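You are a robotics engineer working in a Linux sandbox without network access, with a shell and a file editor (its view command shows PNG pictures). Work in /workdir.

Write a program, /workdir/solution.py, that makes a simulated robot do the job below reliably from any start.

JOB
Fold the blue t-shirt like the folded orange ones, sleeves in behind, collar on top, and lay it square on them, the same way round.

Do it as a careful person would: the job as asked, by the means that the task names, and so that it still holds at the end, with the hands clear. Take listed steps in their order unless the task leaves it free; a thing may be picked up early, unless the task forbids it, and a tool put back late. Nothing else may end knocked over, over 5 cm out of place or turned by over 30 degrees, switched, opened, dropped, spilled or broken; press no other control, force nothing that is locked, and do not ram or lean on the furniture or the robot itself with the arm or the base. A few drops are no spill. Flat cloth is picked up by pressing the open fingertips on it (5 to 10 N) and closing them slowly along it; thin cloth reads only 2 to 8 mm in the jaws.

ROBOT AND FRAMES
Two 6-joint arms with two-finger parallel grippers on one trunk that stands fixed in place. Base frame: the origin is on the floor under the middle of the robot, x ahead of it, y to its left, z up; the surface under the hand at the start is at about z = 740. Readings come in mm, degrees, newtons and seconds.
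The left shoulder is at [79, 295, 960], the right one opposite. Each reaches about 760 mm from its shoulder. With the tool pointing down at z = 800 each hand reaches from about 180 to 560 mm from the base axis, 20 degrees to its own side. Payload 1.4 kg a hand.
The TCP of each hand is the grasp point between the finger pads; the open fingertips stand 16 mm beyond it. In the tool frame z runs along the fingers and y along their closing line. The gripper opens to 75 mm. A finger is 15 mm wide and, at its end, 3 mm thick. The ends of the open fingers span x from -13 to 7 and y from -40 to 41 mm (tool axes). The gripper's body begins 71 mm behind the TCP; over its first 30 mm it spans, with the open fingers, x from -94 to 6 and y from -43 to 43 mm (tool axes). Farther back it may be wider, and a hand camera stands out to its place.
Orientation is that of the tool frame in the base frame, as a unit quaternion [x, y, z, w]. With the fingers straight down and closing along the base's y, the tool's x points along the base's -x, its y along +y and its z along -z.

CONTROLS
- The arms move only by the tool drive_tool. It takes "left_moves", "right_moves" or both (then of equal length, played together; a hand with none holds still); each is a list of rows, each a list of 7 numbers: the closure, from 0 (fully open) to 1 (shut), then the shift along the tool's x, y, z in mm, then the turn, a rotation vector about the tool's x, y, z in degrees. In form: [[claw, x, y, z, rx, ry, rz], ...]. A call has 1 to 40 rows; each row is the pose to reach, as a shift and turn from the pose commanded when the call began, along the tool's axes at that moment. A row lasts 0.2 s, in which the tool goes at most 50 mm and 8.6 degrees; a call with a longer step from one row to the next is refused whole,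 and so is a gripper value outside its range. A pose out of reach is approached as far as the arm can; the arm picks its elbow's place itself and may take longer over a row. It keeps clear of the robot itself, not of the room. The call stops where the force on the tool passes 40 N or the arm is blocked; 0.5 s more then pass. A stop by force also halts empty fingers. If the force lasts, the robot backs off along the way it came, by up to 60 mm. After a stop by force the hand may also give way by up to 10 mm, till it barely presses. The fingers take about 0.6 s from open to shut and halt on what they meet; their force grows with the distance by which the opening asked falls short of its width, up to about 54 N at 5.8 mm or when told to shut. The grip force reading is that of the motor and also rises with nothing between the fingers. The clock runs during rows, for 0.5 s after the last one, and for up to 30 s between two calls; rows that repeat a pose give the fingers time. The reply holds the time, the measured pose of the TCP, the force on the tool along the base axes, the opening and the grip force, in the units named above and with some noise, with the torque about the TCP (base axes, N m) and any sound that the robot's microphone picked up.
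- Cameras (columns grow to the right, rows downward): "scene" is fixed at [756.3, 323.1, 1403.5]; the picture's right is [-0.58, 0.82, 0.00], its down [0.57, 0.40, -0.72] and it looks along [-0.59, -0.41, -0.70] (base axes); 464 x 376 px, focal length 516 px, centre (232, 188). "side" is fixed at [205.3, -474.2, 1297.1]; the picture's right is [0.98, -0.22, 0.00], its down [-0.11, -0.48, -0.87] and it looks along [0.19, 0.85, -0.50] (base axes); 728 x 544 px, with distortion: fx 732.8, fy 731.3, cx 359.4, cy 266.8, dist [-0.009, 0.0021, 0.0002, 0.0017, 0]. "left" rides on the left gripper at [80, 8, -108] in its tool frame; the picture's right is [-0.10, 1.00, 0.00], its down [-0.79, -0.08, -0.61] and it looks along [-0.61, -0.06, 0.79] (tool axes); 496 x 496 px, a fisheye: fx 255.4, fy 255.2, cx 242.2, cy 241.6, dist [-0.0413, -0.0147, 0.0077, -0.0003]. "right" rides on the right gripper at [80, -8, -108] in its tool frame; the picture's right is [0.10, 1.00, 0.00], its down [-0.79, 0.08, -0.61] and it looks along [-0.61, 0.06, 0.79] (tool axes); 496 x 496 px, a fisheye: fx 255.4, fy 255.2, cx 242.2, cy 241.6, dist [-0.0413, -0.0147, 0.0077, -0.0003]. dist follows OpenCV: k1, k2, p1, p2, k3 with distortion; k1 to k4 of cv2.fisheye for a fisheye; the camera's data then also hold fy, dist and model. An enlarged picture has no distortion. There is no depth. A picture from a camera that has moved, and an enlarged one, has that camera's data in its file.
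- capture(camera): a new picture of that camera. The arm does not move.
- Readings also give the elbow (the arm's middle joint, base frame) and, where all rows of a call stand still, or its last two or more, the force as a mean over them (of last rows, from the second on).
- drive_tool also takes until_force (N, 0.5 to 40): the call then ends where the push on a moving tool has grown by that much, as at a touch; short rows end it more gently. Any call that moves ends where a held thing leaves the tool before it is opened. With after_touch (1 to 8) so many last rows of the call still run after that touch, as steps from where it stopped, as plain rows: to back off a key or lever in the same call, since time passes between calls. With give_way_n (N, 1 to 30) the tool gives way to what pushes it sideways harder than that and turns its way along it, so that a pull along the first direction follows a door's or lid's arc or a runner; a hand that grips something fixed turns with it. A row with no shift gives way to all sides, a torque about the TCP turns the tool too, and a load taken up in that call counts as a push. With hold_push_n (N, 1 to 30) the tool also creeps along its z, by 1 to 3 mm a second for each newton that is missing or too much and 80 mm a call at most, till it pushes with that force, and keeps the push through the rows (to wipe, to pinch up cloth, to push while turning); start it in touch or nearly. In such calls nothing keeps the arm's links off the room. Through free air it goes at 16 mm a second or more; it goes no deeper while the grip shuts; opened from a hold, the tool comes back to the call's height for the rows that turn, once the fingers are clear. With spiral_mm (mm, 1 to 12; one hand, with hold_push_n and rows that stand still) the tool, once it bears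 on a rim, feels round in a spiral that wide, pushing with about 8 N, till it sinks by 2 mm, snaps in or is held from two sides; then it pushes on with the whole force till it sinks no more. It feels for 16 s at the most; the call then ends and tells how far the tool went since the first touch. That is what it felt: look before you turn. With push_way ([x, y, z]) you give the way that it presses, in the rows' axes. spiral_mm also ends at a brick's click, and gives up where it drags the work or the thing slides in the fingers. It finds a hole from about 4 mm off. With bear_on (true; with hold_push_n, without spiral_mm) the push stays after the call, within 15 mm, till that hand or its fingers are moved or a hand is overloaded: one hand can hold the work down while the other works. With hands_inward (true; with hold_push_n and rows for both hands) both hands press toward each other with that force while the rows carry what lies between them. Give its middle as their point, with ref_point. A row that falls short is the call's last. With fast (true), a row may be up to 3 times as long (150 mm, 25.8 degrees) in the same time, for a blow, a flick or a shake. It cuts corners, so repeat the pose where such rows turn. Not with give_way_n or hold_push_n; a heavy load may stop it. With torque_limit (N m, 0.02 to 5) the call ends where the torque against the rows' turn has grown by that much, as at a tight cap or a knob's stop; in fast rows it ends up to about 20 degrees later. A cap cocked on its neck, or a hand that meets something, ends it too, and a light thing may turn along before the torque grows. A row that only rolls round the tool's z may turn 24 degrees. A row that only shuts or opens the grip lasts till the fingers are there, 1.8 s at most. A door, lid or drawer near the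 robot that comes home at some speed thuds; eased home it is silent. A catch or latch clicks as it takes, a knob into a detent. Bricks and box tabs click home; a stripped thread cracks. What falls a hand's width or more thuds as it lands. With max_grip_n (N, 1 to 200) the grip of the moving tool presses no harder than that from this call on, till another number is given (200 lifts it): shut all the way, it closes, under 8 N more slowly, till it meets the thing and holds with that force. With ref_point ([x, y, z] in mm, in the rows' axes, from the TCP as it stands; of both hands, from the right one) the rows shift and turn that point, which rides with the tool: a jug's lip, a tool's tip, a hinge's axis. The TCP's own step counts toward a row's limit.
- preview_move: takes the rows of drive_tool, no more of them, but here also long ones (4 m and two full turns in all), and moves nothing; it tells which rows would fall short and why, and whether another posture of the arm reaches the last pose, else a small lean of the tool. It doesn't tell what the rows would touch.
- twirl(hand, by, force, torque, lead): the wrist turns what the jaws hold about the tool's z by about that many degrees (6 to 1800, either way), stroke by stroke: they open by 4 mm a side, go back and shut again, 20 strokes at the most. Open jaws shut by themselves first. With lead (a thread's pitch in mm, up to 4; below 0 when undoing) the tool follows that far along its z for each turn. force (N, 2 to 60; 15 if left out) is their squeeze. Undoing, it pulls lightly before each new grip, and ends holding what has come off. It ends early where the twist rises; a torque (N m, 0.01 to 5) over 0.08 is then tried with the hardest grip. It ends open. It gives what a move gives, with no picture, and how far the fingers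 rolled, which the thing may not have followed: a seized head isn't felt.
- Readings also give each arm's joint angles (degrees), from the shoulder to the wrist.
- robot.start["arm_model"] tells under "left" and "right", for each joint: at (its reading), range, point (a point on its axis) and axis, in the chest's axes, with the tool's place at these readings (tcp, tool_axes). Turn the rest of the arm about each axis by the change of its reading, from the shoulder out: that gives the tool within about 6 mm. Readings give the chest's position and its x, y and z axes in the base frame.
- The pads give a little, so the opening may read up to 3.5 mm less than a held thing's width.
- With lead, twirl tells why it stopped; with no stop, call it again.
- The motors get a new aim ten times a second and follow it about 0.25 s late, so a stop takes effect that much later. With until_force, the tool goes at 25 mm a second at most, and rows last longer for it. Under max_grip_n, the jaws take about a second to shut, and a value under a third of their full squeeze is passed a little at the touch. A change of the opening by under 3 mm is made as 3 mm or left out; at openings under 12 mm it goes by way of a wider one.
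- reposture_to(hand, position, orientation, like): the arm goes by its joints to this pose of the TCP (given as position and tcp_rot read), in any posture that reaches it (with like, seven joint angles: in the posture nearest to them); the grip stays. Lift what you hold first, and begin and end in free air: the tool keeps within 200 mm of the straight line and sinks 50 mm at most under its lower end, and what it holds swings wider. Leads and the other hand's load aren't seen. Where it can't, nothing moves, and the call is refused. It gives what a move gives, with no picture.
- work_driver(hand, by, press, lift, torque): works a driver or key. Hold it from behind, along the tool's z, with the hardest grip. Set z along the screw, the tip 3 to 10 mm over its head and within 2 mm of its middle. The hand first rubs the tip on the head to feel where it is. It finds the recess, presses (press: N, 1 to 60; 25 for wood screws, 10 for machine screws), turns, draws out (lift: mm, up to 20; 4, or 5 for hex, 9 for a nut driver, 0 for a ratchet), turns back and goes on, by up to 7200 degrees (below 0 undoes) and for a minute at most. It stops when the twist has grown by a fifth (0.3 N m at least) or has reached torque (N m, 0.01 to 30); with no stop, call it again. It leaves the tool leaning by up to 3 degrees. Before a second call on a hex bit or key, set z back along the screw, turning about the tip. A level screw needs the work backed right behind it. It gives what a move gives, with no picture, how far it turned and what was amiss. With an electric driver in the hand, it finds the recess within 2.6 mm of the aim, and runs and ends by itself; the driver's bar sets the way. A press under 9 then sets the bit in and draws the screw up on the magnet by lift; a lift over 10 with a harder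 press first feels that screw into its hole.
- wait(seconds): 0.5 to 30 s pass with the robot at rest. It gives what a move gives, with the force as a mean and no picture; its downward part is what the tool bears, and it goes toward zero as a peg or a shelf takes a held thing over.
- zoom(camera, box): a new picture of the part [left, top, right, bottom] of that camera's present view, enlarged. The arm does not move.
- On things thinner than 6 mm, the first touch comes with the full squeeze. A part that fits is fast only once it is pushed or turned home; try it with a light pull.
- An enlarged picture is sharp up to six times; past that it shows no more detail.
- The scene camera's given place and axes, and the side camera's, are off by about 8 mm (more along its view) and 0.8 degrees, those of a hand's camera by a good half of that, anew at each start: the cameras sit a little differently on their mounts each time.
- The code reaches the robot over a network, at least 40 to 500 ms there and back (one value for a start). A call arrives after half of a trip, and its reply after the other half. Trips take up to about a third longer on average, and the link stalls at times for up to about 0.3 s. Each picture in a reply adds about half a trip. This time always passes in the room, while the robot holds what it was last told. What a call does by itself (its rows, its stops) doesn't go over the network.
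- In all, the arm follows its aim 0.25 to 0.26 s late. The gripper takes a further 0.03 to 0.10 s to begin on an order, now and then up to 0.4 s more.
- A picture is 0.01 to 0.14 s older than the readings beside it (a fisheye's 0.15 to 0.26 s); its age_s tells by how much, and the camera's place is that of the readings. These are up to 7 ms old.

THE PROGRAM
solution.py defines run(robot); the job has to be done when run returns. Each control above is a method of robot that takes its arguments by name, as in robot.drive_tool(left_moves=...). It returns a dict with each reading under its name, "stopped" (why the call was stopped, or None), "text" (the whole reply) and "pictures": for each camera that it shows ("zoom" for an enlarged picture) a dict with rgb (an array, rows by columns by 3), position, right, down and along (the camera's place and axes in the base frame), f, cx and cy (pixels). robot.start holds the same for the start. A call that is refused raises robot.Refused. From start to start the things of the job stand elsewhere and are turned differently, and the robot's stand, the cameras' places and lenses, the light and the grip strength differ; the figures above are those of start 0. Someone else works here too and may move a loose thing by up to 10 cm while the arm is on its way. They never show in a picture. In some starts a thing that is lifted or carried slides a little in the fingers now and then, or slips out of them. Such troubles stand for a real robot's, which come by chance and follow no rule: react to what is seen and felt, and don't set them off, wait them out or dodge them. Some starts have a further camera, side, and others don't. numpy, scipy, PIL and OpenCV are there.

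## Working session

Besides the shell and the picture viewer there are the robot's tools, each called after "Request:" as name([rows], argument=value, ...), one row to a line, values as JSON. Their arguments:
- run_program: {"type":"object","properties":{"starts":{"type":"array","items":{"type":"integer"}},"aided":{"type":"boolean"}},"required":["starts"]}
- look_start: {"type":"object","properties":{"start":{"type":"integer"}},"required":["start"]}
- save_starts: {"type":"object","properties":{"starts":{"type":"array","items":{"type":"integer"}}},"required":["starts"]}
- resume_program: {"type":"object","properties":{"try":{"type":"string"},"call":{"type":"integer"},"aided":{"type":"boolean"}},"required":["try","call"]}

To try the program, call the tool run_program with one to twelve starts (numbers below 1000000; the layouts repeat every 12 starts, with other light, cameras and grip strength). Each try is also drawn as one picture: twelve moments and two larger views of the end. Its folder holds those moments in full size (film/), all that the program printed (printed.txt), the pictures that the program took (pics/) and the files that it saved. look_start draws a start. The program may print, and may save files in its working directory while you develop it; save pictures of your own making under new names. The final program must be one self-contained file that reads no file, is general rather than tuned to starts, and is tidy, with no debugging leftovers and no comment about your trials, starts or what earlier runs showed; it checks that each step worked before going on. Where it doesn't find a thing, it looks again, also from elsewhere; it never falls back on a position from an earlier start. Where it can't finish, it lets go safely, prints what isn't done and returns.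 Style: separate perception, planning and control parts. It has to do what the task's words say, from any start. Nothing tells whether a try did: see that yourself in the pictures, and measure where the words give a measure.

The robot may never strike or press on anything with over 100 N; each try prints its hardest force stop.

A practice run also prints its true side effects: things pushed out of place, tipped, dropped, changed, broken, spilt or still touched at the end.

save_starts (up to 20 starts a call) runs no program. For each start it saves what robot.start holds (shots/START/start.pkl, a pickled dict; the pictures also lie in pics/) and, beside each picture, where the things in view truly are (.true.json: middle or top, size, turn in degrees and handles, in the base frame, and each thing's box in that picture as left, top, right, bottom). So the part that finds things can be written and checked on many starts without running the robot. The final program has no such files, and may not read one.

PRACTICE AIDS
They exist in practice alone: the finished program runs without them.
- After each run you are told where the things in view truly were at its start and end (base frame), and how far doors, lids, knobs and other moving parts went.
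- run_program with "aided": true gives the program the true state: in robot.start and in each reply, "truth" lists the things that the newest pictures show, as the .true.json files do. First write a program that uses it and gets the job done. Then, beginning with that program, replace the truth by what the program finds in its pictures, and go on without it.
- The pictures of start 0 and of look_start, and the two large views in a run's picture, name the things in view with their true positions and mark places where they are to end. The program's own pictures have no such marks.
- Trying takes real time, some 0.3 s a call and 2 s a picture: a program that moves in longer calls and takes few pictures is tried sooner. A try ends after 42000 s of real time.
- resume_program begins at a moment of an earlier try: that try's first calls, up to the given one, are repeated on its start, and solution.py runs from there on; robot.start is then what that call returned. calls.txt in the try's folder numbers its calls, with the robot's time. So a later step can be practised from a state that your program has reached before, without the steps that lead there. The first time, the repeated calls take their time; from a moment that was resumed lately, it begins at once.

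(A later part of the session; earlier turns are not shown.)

```bash
cd /workdir && cat src/a_base.py src/b_vision.py
```

```text
"""Fold the blue t-shirt like the orange ones and lay it square on their pile."""
import contextlib
import functools
import itertools
from dataclasses import dataclass, replace

import cv2
import numpy as np
from scipy import ndimage, sparse
from scipy.optimize import least_squares
from scipy.sparse.linalg import spsolve
from scipy.spatial.transform import Rotation

# Lengths are in mm and angles in degrees, in the base frame, unless said otherwise.
HANDS = ("left", "right")
SIDE = {"left": 1.0, "right": -1.0}
OTHER = {"left": "right", "right": "left"}
TABLE_Z = 740.0


class Failure(Exception):
    """A step of the job could not be done."""


# ======================================================================================
# Geometry and the arm's kinematics
# ======================================================================================

def unit(v):
    v = np.asarray(v, float)
    return v / np.maximum(np.linalg.norm(v, axis=-1, keepdims=True), 1e-9)


def norm(v):
    return np.linalg.norm(v, axis=-1)


def heading(angle):
    return np.stack([np.cos(np.radians(angle)), np.sin(np.radians(angle))], -1)


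def bearing(v):
    v = np.asarray(v)
    return np.degrees(np.arctan2(v[..., 1], v[..., 0]))


def wrap(angle, period=360.0):
    return (angle + period / 2) % period - period / 2


def left_of(v):
    return np.stack([-v[..., 1], v[..., 0]], -1)


def at_height(xy, height):
    """The points that lie `height` above the table at xy."""
    xy = np.asarray(xy, float)
    return np.stack(np.broadcast_arrays(xy[..., 0], xy[..., 1], TABLE_Z + height), -1)


def rot_about(axis, angle):
    i, j = (axis + 1) % 3, (axis + 2) % 3
    matrix = np.zeros(np.shape(angle) + (3, 3))
    matrix[..., axis, axis] = 1.0
    matrix[..., i, i] = matrix[..., j, j] = np.cos(np.radians(angle))
    matrix[..., j, i] = np.sin(np.radians(angle))
    matrix[..., i, j] = -matrix[..., j, i]
    return matrix


rot_x, rot_y, rot_z = (functools.partial(rot_about, axis) for axis in range(3))


def rot_vector(vector):
    return cv2.Rodrigues(np.radians(np.asarray(vector, float)))[0]


def turn_between(first, second):
    """Rotation vector from one orientation to another, in the axes of the first."""
    return Rotation.from_matrix(first.T @ second).as_rotvec(degrees=True)


TOOL_DOWN = np.diag([-1.0, 1.0, -1.0])
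FINGERTIP, OPENING = 16.0, 75.0
LINKS = np.array([[20.0, 0, 0], [0, 0, 264.0], [245.0, 0, 60.0], [0, 0, -74.0], [44.0, 0, 166.3 + FINGERTIP]])
JOINT_LOW = np.array([-148.0, -88.0, 33.0, -88.0, 2.0, -118.0])
JOINT_HIGH = np.array([173.0, 118.0, 175.0, 88.0, 178.0, 118.0])
JOINT_STIFFNESS = np.array([80.0, 80.0, 80.0, 10.0, 10.0, 10.0])  # N m per radian

# A hand's pose is six numbers: the fingertips' place, then `yaw`, `tilt` and `lean`. The fingers
# slope by `tilt` toward `yaw` and close across it; with no `lean` both tips are equally high.
YAW, TILT, LEAN = 3, 4, 5


def shoulder(hand):
    return np.array([60.0, 300.0 * SIDE[hand], 960.0])


def axes_of(pose):
    return rot_z(pose[..., YAW]) @ rot_x(pose[..., LEAN]) @ rot_y(-pose[..., TILT]) @ TOOL_DOWN


def outward(hand, places):
    return bearing(np.asarray(places)[..., :2] - shoulder(hand)[:2])


def natural_yaw(hand, place, yaw, limit=180.0):
    """The yaw, give or take full turns, that is nearest to the way the arm points, and at most `limit` off it."""
    return outward(hand, place) + np.clip(wrap(yaw - outward(hand, place)), -limit, limit)


def pose_at(hand, q):
    tip, axes = tool_frame(hand, q)
    yaw, lean, tilt = Rotation.from_matrix(axes @ TOOL_DOWN).as_euler("ZXY", degrees=True)
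    return np.r_[tip, natural_yaw(hand, tip, yaw), -tilt, lean]


def arm_chain(hand, q):
    """Places of shoulder, elbow, forearm end, wrist and fingertips, and the axes of the links that end there."""
    q = np.moveaxis(q, -1, 0)
    axes = [rot_z(-SIDE[hand] * q[0])]
    for angle in (q[1], q[2] - 90, q[3] - 90):
        axes.append(axes[-1] @ rot_y(angle))
    axes.append(axes[-1] @ rot_x(SIDE[hand] * (q[4] - 90)) @ rot_z(SIDE[hand] * q[5]) @ TOOL_DOWN)
    axes = np.stack(axes, -3)
    return shoulder(hand) + np.cumsum((axes @ LINKS[..., None])[..., 0], -2), axes


def tool_frame(hand, q):
    points, axes = arm_chain(hand, q)
    return points[..., -1, :], axes[..., -1, :, :]


def joints_for(hand, pose):
    """Joint angles that give these poses; where the arm is too short, its elbow is overstretched."""
    axes = axes_of(pose)
    wrist = pose[..., :3] - axes @ LINKS[4] - shoulder(hand)
    azimuth = bearing(wrist)
    m = rot_z(-azimuth) @ axes @ TOOL_DOWN
    pitch = np.arctan2(m[..., 0, 2], m[..., 2, 2])
    out = norm(wrist[..., :2]) - LINKS[0, 0] - LINKS[3, 2] * np.sin(pitch)
    up = wrist[..., 2] - LINKS[3, 2] * np.cos(pitch)
    upper_arm, forearm = norm(LINKS[1:3])
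    cosine = (out ** 2 + up ** 2 - upper_arm ** 2 - forearm ** 2) / (2 * upper_arm * forearm)
    bend = np.arccos(np.clip(cosine, -1, 0.99)) - np.clip(2 * (cosine - 0.99), 0, 1.5)
    lean = np.arctan2(out, up) - np.arctan2(forearm * np.sin(bend), upper_arm + forearm * np.cos(bend))
    elbow = bend + np.arctan2(LINKS[2, 2], LINKS[2, 0])
    swing, roll = -np.arcsin(np.clip(m[..., 1, 2], -1, 1)), np.arctan2(m[..., 1, 0], m[..., 1, 1])
    q = np.degrees(np.stack([-np.radians(azimuth), lean, elbow, pitch - lean - elbow, swing, roll], -1))
    return wrap(q * [SIDE[hand], 1, 1, 1, SIDE[hand], SIDE[hand]] + [0, 0, 0, 180, 90, 0])


def joint_margins(q):
    """How many degrees each joint keeps from its ends, and the elbow from being stretched."""
    return np.minimum(q - JOINT_LOW, JOINT_HIGH - q)


def bent_joints(hand, q, offsets):
    """Where the links stand when the motors read q: off by `offsets` and sagging a little."""
    points, _ = arm_chain(hand, q)
    out = (points - shoulder(hand))[:, :2] @ heading(-SIDE[hand] * q[0])
    wrist_load = out[3:].mean()
    sag = [0.0, 0.5e-3 * (out[1] + 2 * wrist_load - 3 * out[0]),
           0.7e-3 * (wrist_load - out[1]), 2.0e-3 * (wrist_load - out[2]), 0.0, 0.0]
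    return q + offsets + sag


def yielding(hand, q, push):
    """By how much the soft joints must be overdriven for the fingertips to push down with `push` (N)."""
    points, axes = arm_chain(hand, q)
    pitch = axes[..., 0, :, 1]
    turns = np.stack([0 * pitch, pitch, pitch, pitch, SIDE[hand] * axes[..., 3, :, 0],
                      -SIDE[hand] * axes[..., 4, :, 2]], -2)
    levers = points[..., 4:, :] - points[..., [0, 0, 1, 2, 3, 3], :]
    return np.degrees((np.cross(levers, [0, 0, -push]) * turns).sum(-1) / 1000.0 / JOINT_STIFFNESS)


# ======================================================================================
# Perception: cameras, colours and the calibration of the arms on the table's edges
# ======================================================================================

class Picture:
    """A picture of a hand's camera with its lens and the joint readings at which it was taken."""

    def __init__(self, hand, data, joints):
        self.hand, self.joints = hand, joints
        self.rgb = np.asarray(data["rgb"])
        self.centre = np.array([data["cx"], data["cy"]])
        self.focal = np.array([data["f"], data.get("fy", data["f"])])
        self.fisheye = np.asarray(data["dist"]) if data.get("model") == "fisheye" else None
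        self.position = self.axes = None
        self.colour = cv2.GaussianBlur(self.rgb.astype(np.float32), (0, 0), 0.8) + 2.0
        logs = np.log(self.colour)
        self.red_green = logs[..., 0] - logs[..., 1]
        self.green_blue = logs[..., 1] - logs[..., 2]
        self.brightness = self.colour.mean(2)

    def _stretch(self, angle):
        return 1 + sum(k * angle ** (2 * i + 2) for i, k in enumerate(self.fisheye))

    def camera_rays(self, pixels):
        xy = (np.asarray(pixels, float) + 0.5 - self.centre) / self.focal
        if self.fisheye is None:
            return unit(np.concatenate([xy, np.ones_like(xy[..., :1])], -1))
        radius = angle = norm(xy)[..., None]
        for _ in range(6):
            angle = radius / self._stretch(angle)
        return np.concatenate([unit(xy) * np.sin(angle), np.cos(angle)], -1)

    def rays(self, pixels):
        return self.camera_rays(pixels) @ self.axes.T

    def project(self, points):
        """Pixels of these points; far outside the picture for points behind the lens."""
        local = (np.asarray(points, float) - self.position) @ self.axes
        angle = np.minimum(np.arctan2(norm(local[..., :2]), local[..., 2]), 1.4)[..., None]
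        radius = np.tan(angle) if self.fisheye is None else angle * self._stretch(angle)
        return unit(local[..., :2]) * radius * self.focal + self.centre - 0.5

    def on_plane(self, pixels, z):
        rays = self.rays(pixels)
        reach = (z - self.position[2]) / np.minimum(rays[..., 2:], -1e-3)
        return (self.position + rays * reach)[..., :2]

    def box_around(self, points, margin=14):
        """The square part of the picture that shows these points."""
        pixels, size = self.project(points), min(self.rgb.shape[:2]) - 1
        low, high = pixels.min(0) - margin, pixels.max(0) + margin
        half = np.clip((high - low).max(), 90, size) / 2
        middle = np.clip((low + high) / 2, half, size - half)
        return [int(v) for v in (*(middle - half), *(middle + half))]

    def blue(self):
        return (self.red_green + self.green_blue < -0.42) & (self.red_green < -0.2)

    def orange(self):
        return (self.red_green > 0.3) & (self.green_blue < 0.7) & (self.brightness > 25)

    def yellow(self):
        return (self.green_blue > 0.75) & (self.red_green > -0.05) & (self.red_green < 0.45)

    def to_blurred_edge(self, mask):
        """The mask, widened to where its colour has half faded into that around it."""
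        inside, around = shrink(mask, 3), grow(mask, 9) & ~grow(mask, 5)
        if not inside.any() or not around.any():
            return mask
        tint = self.colour[..., 2] - self.colour[..., 0]
        own, other = np.median(tint[inside]), np.median(tint[around])
        return mask | (grow(mask, 4) & (abs(tint - own) < abs(tint - other)))

    def print_on(self, cloth):
        """The yellow and green print, where it borders on this cloth and lies within its bounds."""
        green = (self.red_green < -0.2) & (self.green_blue > 0.05) & (self.brightness > 35)
        labels, _ = ndimage.label(grow(shrink(self.yellow() | green, 1), 3))
        return np.isin(labels, labels[(labels > 0) & grow(shrink(cloth, 2), 4)]) & hulls(grow(shrink(cloth, 1), 3))

    def robot(self):
        grey = (abs(self.red_green) < 0.16) & (abs(self.green_blue) < 0.14)
        return (grey & (self.brightness < 105)) | (self.brightness < 16)

    def white(self):
        return (abs(self.red_green) < 0.1) & (abs(self.green_blue) < 0.09)

    def table(self):
        """The largest smooth patch of the table's colour."""
        beige = ((self.green_blue > 0.13) & (self.green_blue < 0.5) & (self.red_green > -0.08)
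                 & (self.red_green < 0.22) & (self.brightness > 85))
        core = largest_patch(shrink(beige, 4))
        if core.sum() < 1500:
            return np.zeros_like(core)
        logs = np.log(self.colour)
        slope = np.sqrt((cv2.Sobel(logs, -1, 1, 0) ** 2 + cv2.Sobel(logs, -1, 0, 1) ** 2).sum(2)) / 8
        alike = ((abs(self.red_green - np.median(self.red_green[core])) < 0.07)
                 & (abs(self.green_blue - np.median(self.green_blue[core])) < 0.11)
                 & (self.brightness > 0.6 * np.median(self.brightness[core])) & (slope < 0.035))
        return largest_patch(grow(shrink(alike, 2), 2))


def disc(radius):
    return cv2.getStructuringElement(cv2.MORPH_ELLIPSE, (2 * radius + 1, 2 * radius + 1))


def grow(mask, radius):
    return cv2.dilate(mask.astype(np.uint8), disc(radius)) > 0


def shrink(mask, radius):
    return cv2.erode(mask.astype(np.uint8), disc(radius)) > 0


def largest_patch(mask):
    count, labels, stats, _ = cv2.connectedComponentsWithStats(mask.astype(np.uint8), connectivity=4)
    if count < 2:
        return np.zeros(mask.shape, bool)
    return labels == 1 + np.argmax(stats[1:, cv2.CC_STAT_AREA])


def hulls(mask):
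    """The mask with each patch filled out to its convex hull."""
    image = mask.astype(np.uint8)
    for contour in cv2.findContours(image.copy(), cv2.RETR_EXTERNAL, cv2.CHAIN_APPROX_SIMPLE)[0]:
        cv2.fillConvexPoly(image, cv2.convexHull(contour), 1)
    return image > 0


def outer_contour(mask):
    """The longest outer contour of a mask as (column, row) pairs; empty if there is none."""
    contours, _ = cv2.findContours(mask.astype(np.uint8), cv2.RETR_EXTERNAL, cv2.CHAIN_APPROX_NONE)
    return max(contours, key=len)[:, 0].astype(float) if contours else np.zeros((0, 2))


def sample(image, pixels):
    """Values of an image at fractional (column, row) pixels, given as a two-dimensional array."""
    return cv2.remap(image.astype(np.float32), pixels.astype(np.float32), None, cv2.INTER_LINEAR)


def table_edge_rays(picture):
    """Rays, in the camera's axes, to the places where the table top meets the room."""
    outline = outer_contour(picture.table())
    if len(outline) < 50:
        return np.zeros((0, 3))
    outline = ndimage.gaussian_filter1d(outline, 3, axis=0, mode="wrap")
    outward = left_of(unit(np.roll(outline, -3, 0) - np.roll(outline, 3, 0)))[::5]
    steps = np.arange(-4, 8.01, 0.25)
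    probes = outline[::5, None] + outward[:, None] * steps[:, None]
    profile = sample(picture.colour, probes)
    change = norm(profile[:, 4:] - profile[:, :-4])
    best = change.argmax(1)
    edge = probes[np.arange(len(best)), best + 2]
    in_front = grow(shrink(picture.robot(), 1), 7) | grow(shrink(picture.blue() | picture.orange(), 2), 14)
    size = np.array(picture.rgb.shape[1::-1])
    good = ((change.max(1) > 5) & (best > 2) & (best < 40) & (sample(in_front, edge[None])[0] == 0)
            & (edge.min(1) > 6) & ((size - edge).min(1) > 7))
    return picture.camera_rays(edge[good])


@dataclass
class Rectangle:
    """A level rectangle, or many of one size: `length` runs along `angle`, `width` across it."""
    centre: np.ndarray
    angle: float
    length: float
    width: float

    @property
    def along(self):
        return heading(self.angle)

    def point(self, along, across):
        return self.centre + along * self.along + across * left_of(self.along)

    def local(self, points):
        offsets = np.asarray(points)[..., :2] - self.centre
        return np.stack([(offsets * axis).sum(-1) for axis in (self.along, left_of(self.along))], -1)

    def corners(self):
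        return np.array([self.point(i * self.length / 2, j * self.width / 2)
                         for i, j in ((-1, -1), (1, -1), (1, 1), (-1, 1))])

    def outside(self, points):
        """How far points lie outside the rectangle; negative inside."""
        over = abs(self.local(points)) - [self.length / 2, self.width / 2]
        return norm(np.maximum(over, 0)) + np.minimum(over.max(-1), 0)

    def pick(self, index):
        return replace(self, centre=self.centre[index], angle=self.angle[index])

    def facing(self, way):
        """The same rectangle, with its length along the side that points most nearly this way."""
        quarters = int(round(wrap(bearing(way) - self.angle) / 90))
        sides = (self.width, self.length) if quarters % 2 else (self.length, self.width)
        return Rectangle(self.centre, wrap(self.angle + 90 * quarters), *sides)

    @classmethod
    def around(cls, points):
        centre, (length, width), angle = cv2.minAreaRect(np.asarray(points, np.float32))
        return cls(np.array(centre, float), angle, length, width)


class Calibration:
    """Each arm's joint offsets and camera seat, fitted so that all pictures agree on the table."""

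    SPREAD = np.array([1.0, 0.5, 0.5, 2.5, 2.5, 2.5, 2.5, 2.5, 2.5, 0.35, 0.35, 0.35])

    def __init__(self, start):
        self.errors = {hand: np.zeros(12) for hand in HANDS}
        self.table = None
        self.sightings = []
        self.mounts = {}
        for hand in HANDS:
            data = start["pictures"][hand]
            axes = Rotation.from_quat(start[hand + "_tcp_rot"]).as_matrix()
            lens = Rotation.from_matrix(np.stack([data["right"], data["down"], data["along"]], 1))
            seat = axes.T @ (data["position"] - np.array(start[hand + "_position"])) - [0, 0, FINGERTIP]
            self.mounts[hand] = seat, axes.T @ lens.as_matrix()

    def true_pose(self, hand, readings):
        return pose_at(hand, bent_joints(hand, readings, self.errors[hand][:6]))

    def readings_for(self, hand, joints):
        """The motor readings at which the links truly stand at these joint angles."""
        return 2 * joints - bent_joints(hand, joints, self.errors[hand][:6])

    def camera_pose(self, hand, readings, errors=None):
        errors = self.errors[hand] if errors is None else errors
        position, axes = tool_frame(hand, bent_joints(hand, readings, errors[:6]))
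        seat, lens = self.mounts[hand]
        return position + axes @ (seat + errors[6:9]), axes @ lens @ rot_vector(errors[9:])

    def locate(self, picture):
        picture.position, picture.axes = self.camera_pose(picture.hand, picture.joints)
        return picture

    def fit(self, pictures):
        """Fit anew with these pictures added; returns the share of edge points that agree."""
        self.sightings += [(p.hand, p.joints, table_edge_rays(p)) for p in pictures]
        table = self.table or self._rough_table(pictures)
        spread = np.tile(self.SPREAD, 2)
        x = np.r_[table.centre, table.angle, table.length, table.width, *self.errors.values()]
        for tolerance in (1.0,) if self.table else (20.0, 6.0, 2.0, 1.0):
            def residuals(x):
                miss = self._misses(x) / tolerance
                return np.r_[0.4 * np.sign(miss) * np.sqrt(np.log1p(miss ** 2)), x[5:] / spread]
            x = least_squares(residuals, x, x_scale=np.r_[10, 10, 1, 10, 10, spread], max_nfev=10).x
        self.table = Rectangle(x[:2], *x[2:5])
        self.errors = {"left": x[5:17], "right": x[17:]}
        return np.mean(abs(self._misses(x)) < 2.0)

    def _rough_table(self, pictures):
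        grid = Grid((-900, -1400), (1500, 1400), 10.0)
        votes = sum(grid.warp(self.locate(p), p.table(), TABLE_Z) for p in pictures)
        outline = outer_contour(largest_patch(shrink(votes > 1.5, 2)))
        if len(outline) < 50:
            raise Failure("the table was not found")
        return Rectangle.around(grid.to_world(outline))

    def _misses(self, x):
        """By how many pixels each edge point misses the table's outline under the guess x."""
        corners = np.c_[Rectangle(x[:2], *x[2:5]).corners(), np.full(4, TABLE_Z)]
        misses = []
        for hand, joints, rays in self.sightings:
            position, axes = self.camera_pose(hand, joints, x[5:17] if hand == "left" else x[17:])
            towards = corners - position
            normals = unit(np.cross(np.roll(towards, -1, 0), towards))
            misses.append(255.0 * (rays @ (normals @ axes).T).min(1))
        return np.concatenate(misses)


class Grid:
    """A map of the table from above: columns run along x, rows along y."""

    def __init__(self, low, high, cell):
        self.low, self.cell = np.array(low, float), cell
        columns, rows = np.ceil((np.array(high) - self.low) / cell).astype(int)
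        self.shape = (rows, columns)
        self.points = self.to_world(np.stack(np.meshgrid(np.arange(columns), np.arange(rows)), -1))

    def to_world(self, cells):
        return self.low + self.cell * np.asarray(cells, float)

    def to_cells(self, points):
        return (np.asarray(points, float) - self.low) / self.cell

    def pixels(self, picture, z):
        return picture.project(np.dstack([self.points, np.full(self.shape, z)]))

    def warp(self, picture, image, z):
        return sample(image, self.pixels(picture, z))
```

```bash
cd /workdir && cat src/c_survey.py src/c_tshirt.py src/d_plan.py
```

```text
# ======================================================================================
# Perception: garments seen from above
# ======================================================================================

CELL = 2.5
PILE_HEIGHT = 41.0
# Heights above the table between which a garment's edge is widest.
FLAT, FOLDED, PILED, STACKED = (5.0,), (6.0, 14.0), (12.0, 32.0), (PILE_HEIGHT + 6.0, PILE_HEIGHT + 14.0)


def resample(loop, step):
    """Points at even steps along a closed outline."""
    loop = np.vstack([loop, loop[:1]])
    length = np.r_[0.0, np.cumsum(norm(np.diff(loop, axis=0)))]
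    places = np.linspace(0, length[-1], max(int(length[-1] / step), 8), endpoint=False)
    return np.stack([np.interp(places, length, loop[:, k]) for k in range(2)], 1)


def polygon_area(loop):
    return 0.5 * (left_of(loop) * np.roll(loop, -1, 0)).sum()


class Shape:
    """A patch on a grid that tells how far any point lies outside it; negative inside."""

    def __init__(self, grid, mask):
        self.grid = grid
        self.distance = grid.cell * np.where(mask, 0.5 - ndimage.distance_transform_edt(mask),
                                             ndimage.distance_transform_edt(~mask) - 0.5)

    def outside(self, points):
        cells = self.grid.to_cells(np.reshape(points, (-1, 2)))
        found = ndimage.map_coordinates(self.distance, cells.T[::-1], order=1, mode="nearest")
        return found.reshape(np.shape(points)[:-1])

    def stretch(self, point, way):
        """From where to where the line through `point` runs over the patch; nothing if it misses."""
        steps = np.arange(-650.0, 650.0)
        inside = steps[self.outside(point + steps[:, None] * way) < 0]
        return inside[[0, -1]] if len(inside) else np.zeros(2)


@dataclass
class Corner:
    """A place where the cloth's outline juts out."""
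    tip: np.ndarray
    inward: np.ndarray
    sharpness: float


class Survey:
    """What several pictures together show of the garment of one colour."""

    def __init__(self, pictures, table, colour, heights):
        corners = table.corners()
        self.grid = grid = Grid(np.maximum(corners.min(0) - 60, [-250, -1100]),
                                np.minimum(corners.max(0) + 60, [1100, 1100]), CELL)
        covered, bare, yellow = np.zeros((3, *grid.shape))
        for picture in pictures:
            cloth = colour(picture)
            printed = picture.print_on(cloth)
            cloth = shrink(grow(picture.to_blurred_edge(cloth) | shrink(printed, 1), 2), 2)
            hidden = grow(shrink((picture.robot() | picture.white()) & ~cloth, 2), 4)
            for height in heights:
                pixels = grid.pixels(picture, TABLE_Z + height)
                covered += sample(cloth, pixels) > 0.5
                bare += sample(~cloth & ~hidden, pixels) > 0.5
            yellow += sample(printed, pixels) > 0.5
        mask = (covered > 0) & (bare == 0) & (table.outside(grid.points) < (50 if heights == FLAT else 0))
        self._describe(ndimage.binary_fill_holes(largest_patch(grow(shrink(mask, 1), 1))), yellow > 0)
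        self.cut_off = (grow(self.mask, 2) & (covered + bare == 0)).sum() > 20

    def _describe(self, mask, yellow):
        self.mask, printed = mask, mask & yellow
        self.area, self.print_area = mask.sum() * CELL ** 2, printed.sum() * CELL ** 2
        self.print_centre = self.grid.points[printed].mean(0) if printed.any() else None
        self.found = self.area > 8000
        if self.found:
            outline = self.grid.to_world(outer_contour(mask))
            outline = resample(ndimage.gaussian_filter1d(outline, 1.0, axis=0, mode="wrap"), 4.0)
            self.outline = outline if polygon_area(outline) > 0 else outline[::-1]
            self.centre = self.grid.points[mask].mean(0)
            self.shape = Shape(self.grid, mask)

    @property
    def face_up(self):
        return self.print_area > 2500

    def corners(self, span=10):
        ahead = unit(np.roll(self.outline, -span, 0) - self.outline)
        behind = unit(self.outline - np.roll(self.outline, span, 0))
        turn = np.degrees(np.arctan2((left_of(behind) * ahead).sum(1), (behind * ahead).sum(1)))
        peaks = (turn > 30) & (turn == ndimage.maximum_filter1d(turn, 2 * span - 3, mode="wrap"))
        return [Corner(self.outline[i], unit(ahead[i] - behind[i]), turn[i]) for i in np.nonzero(peaks)[0]]

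    def box(self, up):
        """The rectangle that follows the outline most closely, its length running toward `up`."""
        rough = Rectangle.around(self.outline).facing(up)
        x = least_squares(lambda x: Rectangle(x[:2], *x[2:]).outside(self.outline),
                          np.r_[rough.centre, rough.angle, rough.length - 5, rough.width - 5],
                          loss="soft_l1", f_scale=3.0).x
        return Rectangle(x[:2], *x[2:])


# The shirt spread out, in its own axes: u runs across it, v from the hem to the collar.
HEM_CORNER, ARMPIT, CUFF, SLEEVE_TIP = (171.0, 0.0), (171.0, 278.0), (207.0, 288.0), (257.0, 363.0)
SHOULDER, COLLAR_SIDE, NAPE, PRINT = (163.0, 424.0), (52.0, 467.0), (30.0, 455.0), (0.0, 305.0)
HALF_SHIRT = np.array([HEM_CORNER, ARMPIT, CUFF, SLEEVE_TIP, SHOULDER, COLLAR_SIDE, NAPE])
SHIRT = np.vstack([HALF_SHIRT, HALF_SHIRT[::-1] * [-1, 1]])
SHIRT_MIDDLE = np.array([0.0, 240.0])


def filled(grid, *polygons):
    image = np.zeros(grid.shape, np.uint8)
    for polygon in polygons:
        cv2.fillPoly(image, [np.round(grid.to_cells(polygon) * 16).astype(np.int32)], 1, shift=4)
    return image > 0


@dataclass
class Spread:
    """The shirt lying flat, its middle at `origin` and its collar toward `angle`."""
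    origin: np.ndarray
    angle: float
    score: float = 0.0

    @property
    def up(self):
        return heading(self.angle)

    @property
    def across(self):
        return -left_of(self.up)

    def on_table(self, own):
        return self.origin + (np.asarray(own, float) - SHIRT_MIDDLE) @ np.array([self.across, self.up])

    def own(self, points):
        return SHIRT_MIDDLE + (points - self.origin) @ np.array([self.across, self.up]).T


SHIRT_GRID = Grid((-600, -400), (600, 900), CELL)


def fit_spread(survey):
    """The flat shirt that covers the cloth and shares the most of its outline."""
    shirt = Shape(SHIRT_GRID, filled(SHIRT_GRID, SHIRT))
    rim, outline = resample(SHIRT, 10.0), survey.outline[::3]
    field, stamp = Grid(survey.centre - 560, survey.centre + 560, 8.0), Grid((-340, -340), (348, 348), 8.0)
    distance = survey.shape.outside(field.points)
    near, edge = np.exp(-(distance / 12) ** 2).astype(np.float32), (abs(distance) < 4).astype(np.float32)
    guesses = []
    for angle in range(0, 360, 5):
        beyond = shirt.outside(Spread(np.zeros(2), angle).own(stamp.points))
        gain = cv2.matchTemplate(near, (abs(beyond) < 4).astype(np.float32), cv2.TM_CCORR)
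        loss = cv2.matchTemplate(edge, np.clip(beyond / 20 - 0.5, 0, 1.5).astype(np.float32), cv2.TM_CCORR)
        _, score, _, cell = cv2.minMaxLoc(gain - loss)
        guesses.append(Spread(field.to_world(cell) + 340, angle, score))
    scores = np.array([guess.score for guess in guesses])
    peaks = [g for g, top in zip(guesses, ndimage.maximum_filter1d(scores, 5, mode="wrap")) if g.score == top]

    def misses(x):
        spread = Spread(x[:2], x[2])
        return survey.shape.outside(spread.on_table(rim)), np.maximum(shirt.outside(spread.own(outline)), 0)

    fits = []
    for guess in sorted(peaks, key=lambda guess: -guess.score)[:6]:
        x = least_squares(lambda x: np.concatenate(misses(x)), np.r_[guess.origin, guess.angle], loss="arctan",
                          f_scale=9.0, x_scale=[4, 4, 1], max_nfev=20).x
        off_rim, uncovered = misses(x)
        spread = Spread(x[:2], x[2], 10.0 * np.exp(-(off_rim / 8) ** 2).sum()
                        - 12.0 * np.clip(uncovered / 20 - 0.5, 0, 1.5).sum())
        if survey.print_area > 2000:
            spread.score -= 6.0 * np.clip(norm(spread.on_table(PRINT) - survey.print_centre) - 25, 0, 80)
        fits.append(spread)
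    return max(fits, key=lambda spread: spread.score)


def top_edge(u):
    return np.interp(abs(u), *np.array([NAPE, COLLAR_SIDE, SHOULDER, SLEEVE_TIP]).T)


class Lie:
    """How the shirt lies: the flat shirt that fits it best, and where the cloth falls short of that."""

    def __init__(self, survey):
        self.survey, self.spread = survey, fit_spread(survey)
        self.known = self.spread.score > 400

    def miss(self, own):
        """How far these points of the flat shirt lie outside the cloth."""
        return self.survey.shape.outside(self.spread.on_table(own))

    def line(self, hem, top):
        """Where the line from u = `hem` on the hem to u = `top` on the top edge truly ends, and how far off."""
        ends = self.spread.on_table([(hem, 0.0), (top, top_edge(top))])
        way = unit(ends[1] - ends[0])
        found = ends[0] + self.survey.shape.stretch(ends[0], way)[:, None] * way
        return found, norm(found - ends)

    def wing(self, side):
        """The share of the sleeve and flank on this side that lies spread out."""
        wing = SHIRT_GRID.points[filled(SHIRT_GRID, SHIRT) & (side * SHIRT_GRID.points[..., 0] > 115)]
        return np.mean(self.miss(wing[::7]) < 5)

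    def panel_flaw(self, low, high):
        """By how much the hem or the top edge is out of place between u = `low` and u = `high`."""
        u = np.linspace(low, high, 25)
        return max(np.percentile(abs(self.miss(np.c_[u, v])), 90) for v in (0 * u, top_edge(u)))


# ======================================================================================
# Planning: where the arms can be, and routes for both of them
# ======================================================================================

SHELF_LOW, SHELF_HIGH = np.array([-200.0, -437.0, 600.0]), np.array([163.0, 437.0, 862.0])
MAST, MAST_RADIUS, UPPER_ARM_RADIUS = np.array([-40.0, 0.0]), 27.0, 48.0
# Balls that wrap an arm: the link that carries each, its place from that link's end, and its radius.
BALLS = np.array([[1, 0, 0, 0, 51], [2, -200, 0, -8, 34], [2, -155, -10, -3, 32], [2, -101, -5, 4, 27],
                  [2, -51, -11, -1, 27], [2, 12, -10, -3, 42], [3, 2, 3, -7, 38], [3, 64, 5, -1, 42],
                  [4, -10, 42, -76, 20], [4, -10, -51, -68, 16], [4, -88, 35, -84, 12], [4, -88, -52, -78, 12],
                  [4, -40, 0, -121, 30], [4, 33, 0, -123, 12], [4, 83, 8, -130, 18],
                  [4, -2, 35, -15, 12], [4, -7, -34, -18, 14]], float)
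ABOVE_FINGERS = slice(0, -2)
PINCH_FORCE = 7.0


class Unreachable(Failure):
    """The arms cannot go where a plan wants them."""


def arm_balls(hand, q):
    points, axes = arm_chain(hand, q)
    links, places = BALLS[:, 0].astype(int), BALLS[:, 1:4] * [1, SIDE[hand], 1]
    return points[..., links, :] + (axes[..., links, :, :] @ places[..., None])[..., 0]


def body_gap(hand, balls):
    """How far an arm keeps from the shelf that carries it, from the mast and from its own upper arm."""
    shelf = norm(np.maximum(np.maximum(SHELF_LOW - balls, balls - SHELF_HIGH), 0))
    gaps = np.minimum(shelf, norm(balls[..., :2] - MAST) - MAST_RADIUS)
    out, way = balls - shoulder(hand), balls[..., :1, :] - shoulder(hand)
    share = np.clip((out * way).sum(-1) / (way * way).sum(-1), -0.4, 1)
    own = np.where(BALLS[:, 0] > 2, norm(out - share[..., None] * way) - UPPER_ARM_RADIUS, np.inf)
    return (np.minimum(gaps, own) - BALLS[:, 4]).min(-1)


def arms_gap(left, right):
    squares = ((left ** 2).sum(-1)[..., :, None] + (right ** 2).sum(-1)[..., None, :]
               - 2 * left @ np.swapaxes(right, -1, -2))
    return (np.sqrt(np.maximum(squares, 0)) - BALLS[:, 4:] - BALLS[:, 4]).min((-1, -2))


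def lean_share(height):
    """How much of a slope may go into leaning: none for a pinch, little near the table."""
    return np.clip(height / 120, 0.3, 1.0) if height else 0.0


def sloping(hand, points, yaws, slopes, share):
    """Poses whose fingers slope away from the shoulder."""
    off = np.radians(outward(hand, points) - yaws)
    tilts = slopes * (np.cos(off) if share else 1.0)
    return np.stack(np.broadcast_arrays(*np.moveaxis(points, -1, 0), yaws, tilts, share * slopes * np.sin(off)), -1)


@dataclass
class Stance:
    """Poses of a hand at one place, with what each costs and the balls round the arm."""
    poses: np.ndarray
    costs: np.ndarray
    balls: np.ndarray


class Space:
    """Tells how much room the arms have: in their joints, from the robot, the table and the pile."""

    def __init__(self, calibration):
        self.calibration = calibration
        self.pile = None

    def room(self, hand, poses, push=0.0):
        """Margins of one arm, scaled so that 0 is just enough and 5 is ample, and the balls round it."""
        joints = joints_for(hand, poses)
        readings = joints - self.calibration.errors[hand][:6]
        if push:
            joints = readings = readings + yielding(hand, joints, push)
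        balls = arm_balls(hand, (joints + readings) / 2)
        below = balls[..., 2] - TABLE_Z + 8 * push
        if self.pile:
            below = np.minimum(below, np.maximum(below - PILE_HEIGHT, self.pile.outside(balls)))
        gaps = [(body_gap(hand, arm_balls(hand, readings)) - 4) / 2,
                ((below - BALLS[:, 4])[..., ABOVE_FINGERS].min(-1) - 4) / 2]
        return np.concatenate([joint_margins(readings) - 2, np.stack(gaps, -1)], -1), balls

    def margins(self, poses):
        """All margins for poses of both hands, which stand side by side in the last axis but one."""
        (left, left_balls), (right, right_balls) = (self.room(hand, poses[..., i, :]) for i, hand in enumerate(HANDS))
        return np.concatenate([left, right, (arms_gap(left_balls, right_balls)[..., None] - 6) / 2.5], -1)

    def ground(self, place):
        return PILE_HEIGHT if self.pile and self.pile.outside(place) < 5 else 0.0

    def settle(self, hand, place, height, yaw):
        """The pose at this place and yaw that slopes just enough to leave the arm room."""
        slopes = np.arange(0.0, 86.0, 5.0)
        poses = sloping(hand, at_height(place, height), natural_yaw(hand, place, yaw), slopes, lean_share(height))
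        return poses[np.argmax(np.minimum(self.room(hand, poses)[0].min(-1), 9) - slopes / 30)]

    def stance(self, hand, place, closing, play, wish=None, slide=(0.0, 0.0)):
        """The ways to pinch at `place`, closing within `play` of `closing`; a yaw near `wish` costs less."""
        senses, turns, tilts = (a.ravel() for a in np.meshgrid([-90, 90], np.linspace(-play, play, 2 * (play // 10) + 1),
                                                               np.arange(0, 46, 5.0)))
        ground = self.ground(place)
        poses = sloping(hand, at_height(place, ground), natural_yaw(hand, place, closing + senses + turns), 0, 0)
        poses[:, TILT] = tilts
        (free, balls), (pressed, _) = self.room(hand, poses), self.room(hand, poses, PINCH_FORCE)
        least = np.minimum(free, pressed).min(-1)
        if any(slide):
            least = np.minimum(least, self.room(hand, poses - np.r_[slide, 0, 0, 0, 0])[0].min(-1))
        if self.pile and not ground:
            least = np.minimum(least, (self.pile.outside(balls[:, -2:]).min(-1) - 14) / 2)
        costs = tilts / 45 + (turns / (play + 10)) ** 2 + np.maximum(6 - least, 0) / 4
        if wish is not None:
            costs += np.maximum(abs(wrap(poses[:, YAW] - wish)) - play, 0) / 40
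        good = np.nonzero(least > 1.5)[0]
        good = good[np.argsort(costs[good])[:30]]
        return Stance(poses[good], costs[good], balls[good])

    def together(self, places, closings, play, wishes=(None, None), slide=(0.0, 0.0)):
        """The cost and the poses of the best way for both hands to pinch at once; no poses if there is none."""
        left, right = (self.stance(*asked, play, wish, slide) for *asked, wish in zip(HANDS, places, closings, wishes))
        gaps = arms_gap(left.balls[:, None], right.balls)
        costs = np.where(gaps > 7, left.costs[:, None] + right.costs + np.maximum(25 - gaps, 0) / 12, np.inf)
        if not np.isfinite(costs).any():
            return np.inf, None
        i, j = np.unravel_index(costs.argmin(), costs.shape)
        return costs[i, j], {"left": left.poses[i], "right": right.poses[j]}


class Reach:
    """A table of the room that each arm has at one height, by place and yaw."""

    GRID, STEP = Grid((-210, -1020), (840, 1050), 30.0), 15.0

    def __init__(self, space, height):
        self.tables = {}
        slopes = (0.0, 15.0, 30.0, 45.0) if height < 100 else (40.0, 60.0, 80.0)
        yaws = np.arange(0.0, 360.0 + self.STEP, self.STEP)
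        for hand in HANDS:
            near = abs(norm(self.GRID.points - shoulder(hand)[:2]) - 460) < 330
            points = at_height(self.GRID.points[near], height)[:, None]
            self.tables[hand] = table = np.full((*self.GRID.shape, len(yaws)), -30.0)
            for slope in slopes:
                poses = sloping(hand, points, yaws, slope, lean_share(height))
                table[near] = np.maximum(table[near], space.room(hand, poses, 0.0 if height else PINCH_FORCE)[0].min(-1))

    def cost(self, hand, places, *yaws):
        """Nothing where the arm has ample room at one of these yaws, and much where it has none."""
        cells = np.moveaxis(self.GRID.to_cells(places), -1, 0)[::-1]
        margin = np.max([ndimage.map_coordinates(self.tables[hand], np.broadcast_arrays(*cells, yaw % 360 / self.STEP),
                                                 order=1, mode="nearest") for yaw in yaws], 0)
        return np.maximum(6 - margin, 0) / 5 + 1.5 * np.clip(2.5 - margin, 0, 12)


ROW_SECONDS, TURN_SPEED = 0.2, 100.0


def lifted(pose, by):
    return pose + [0, 0, by, 0, 0, 0]


def placed(pose, place, height):
    return np.r_[at_height(place, height), pose[3:]]


@dataclass
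class Row:
    """Both hands' poses, openings and downward pushes at the end of one row of the drive."""
    poses: np.ndarray
    widths: np.ndarray
    pushes: np.ndarray


class Route:
    """A path of both hands, put together leg by leg; `rows` bends it to where the arms can be."""

    def __init__(self, space, start):
        self.space = space
        self.wish, self.slack, self.legs = [start.poses], [np.zeros((2, 6))], []
        self.widths, self.pushes = start.widths.copy(), np.zeros(2)

    def end(self, hand):
        return self.wish[-1][HANDS.index(hand)]

    def jaws(self, hands, width, push=0.0):
        """The opening and the push for the legs that follow."""
        for hand in hands:
            self.widths[HANDS.index(hand)], self.pushes[HANDS.index(hand)] = width, push

    def move(self, goals, speed=300.0, exact=False):
        """Straight to `goals`, in one row at least; the turn of the tools may give unless `exact`."""
        start = self.wish[-1]
        goal = np.array([goals.get(hand, self.end(hand)) for hand in HANDS])
        count = int(max(norm(goal[:, :3] - start[:, :3]).max() / 40, abs(goal - start)[:, 3:].max() / 12)) + 1
        for poses in np.linspace(start, goal, count + 1)[1:]:
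            self.wish.append(poses)
            self.slack.append(np.array([self._slack(pose, width, exact and hand in goals)
                                        for hand, pose, width in zip(HANDS, poses, self.widths)]))
        self.legs.append((len(self.wish) - 1 - count, len(self.wish), speed, self.widths.copy(), self.pushes.copy()))

    def shift(self, hands, by, speed=300.0, exact=False):
        self.move({hand: self.end(hand) + np.r_[by, 0, 0, 0] for hand in hands}, speed, exact)

    def pause(self, rows):
        for _ in range(rows):
            self.legs.append((len(self.wish) - 1, len(self.wish), 1.0, self.widths.copy(), self.pushes.copy()))

    @staticmethod
    def _slack(pose, width, exact):
        """How far a pose may stray: a hand that holds cloth keeps its place, a low one its level."""
        if exact:
            return np.zeros(6)
        aloft = np.clip((pose[2] - TABLE_Z - 20) / 120, 0, 1)
        shift = 30.0 * max(aloft - 0.6, 0) / 0.4 if width > 0 else 0.0
        return np.array([shift, shift, shift / 2, 6 + 9 * aloft, 8 + 14 * aloft, 0.5 + 20 * aloft])

    def _bend(self):
        """The poses nearest to the wished ones that leave the arms room, changing smoothly."""
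        wish, slack = np.array(self.wish), np.array(self.slack)
        count = len(wish)
        steps = sparse.kron(sparse.diags([1.0, -1.0], [0, 1], (count - 1, count)), sparse.eye(12))
        steps = steps @ sparse.diags((slack / [8, 8, 8, 5, 5, 5]).ravel())
        keep = sparse.eye(12 * count) + steps.T @ steps
        probes = np.r_[np.zeros((1, 12)), 0.01 * np.eye(12)].reshape(13, 1, 2, 6)
        x, best = np.zeros_like(wish), (-np.inf, wish)
        for attempt in range(24):
            margins = self.space.margins(wish + slack * (x + probes))
            least = margins[0][slack.any((1, 2))].min(initial=9.0)
            best = max(best, (least, wish + slack * x), key=lambda found: found[0])
            if least > 3.5 or (attempt > 9 and best[0] > 1.5):
                break
            wants = 1.5 * np.logaddexp(0, 5 - margins)
            slopes = np.moveaxis(wants[1:] - wants[0], 0, -1) / 0.01
            blocks = np.swapaxes(slopes, 1, 2) @ slopes
            curvature = keep + sparse.bsr_matrix((blocks, np.arange(count), np.arange(count + 1)))
            step = spsolve(curvature.tocsc(), keep @ x.ravel() + (slopes * wants[0][..., None]).sum(1).ravel())
            x -= np.clip(step.reshape(x.shape), -0.8, 0.8) * (1.0 if attempt < 6 else 0.5)
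        return best

    def possible(self):
        return self._bend()[0] > 0.5

    def rows(self):
        least, poses = self._bend()
        if least < 0:
            raise Unreachable("the arms have no room for this move")
        rows = []
        for first, end, speed, widths, pushes in self.legs:
            leg = poses[first:end]
            steps = np.diff(leg, axis=0)
            seconds = np.maximum(norm(steps[..., :3]) / speed, norm(steps[..., 3:]) / TURN_SPEED).max(-1, initial=1e-6)
            clock = np.r_[0.0, np.cumsum(seconds)]
            for moment in np.linspace(0, clock[-1], int(clock[-1] / ROW_SECONDS) + 2)[1:]:
                pose = [np.interp(moment, clock, track) for track in leg.reshape(-1, 12).T]
                rows.append(Row(np.reshape(pose, (2, 6)), widths, pushes))
        return rows
```

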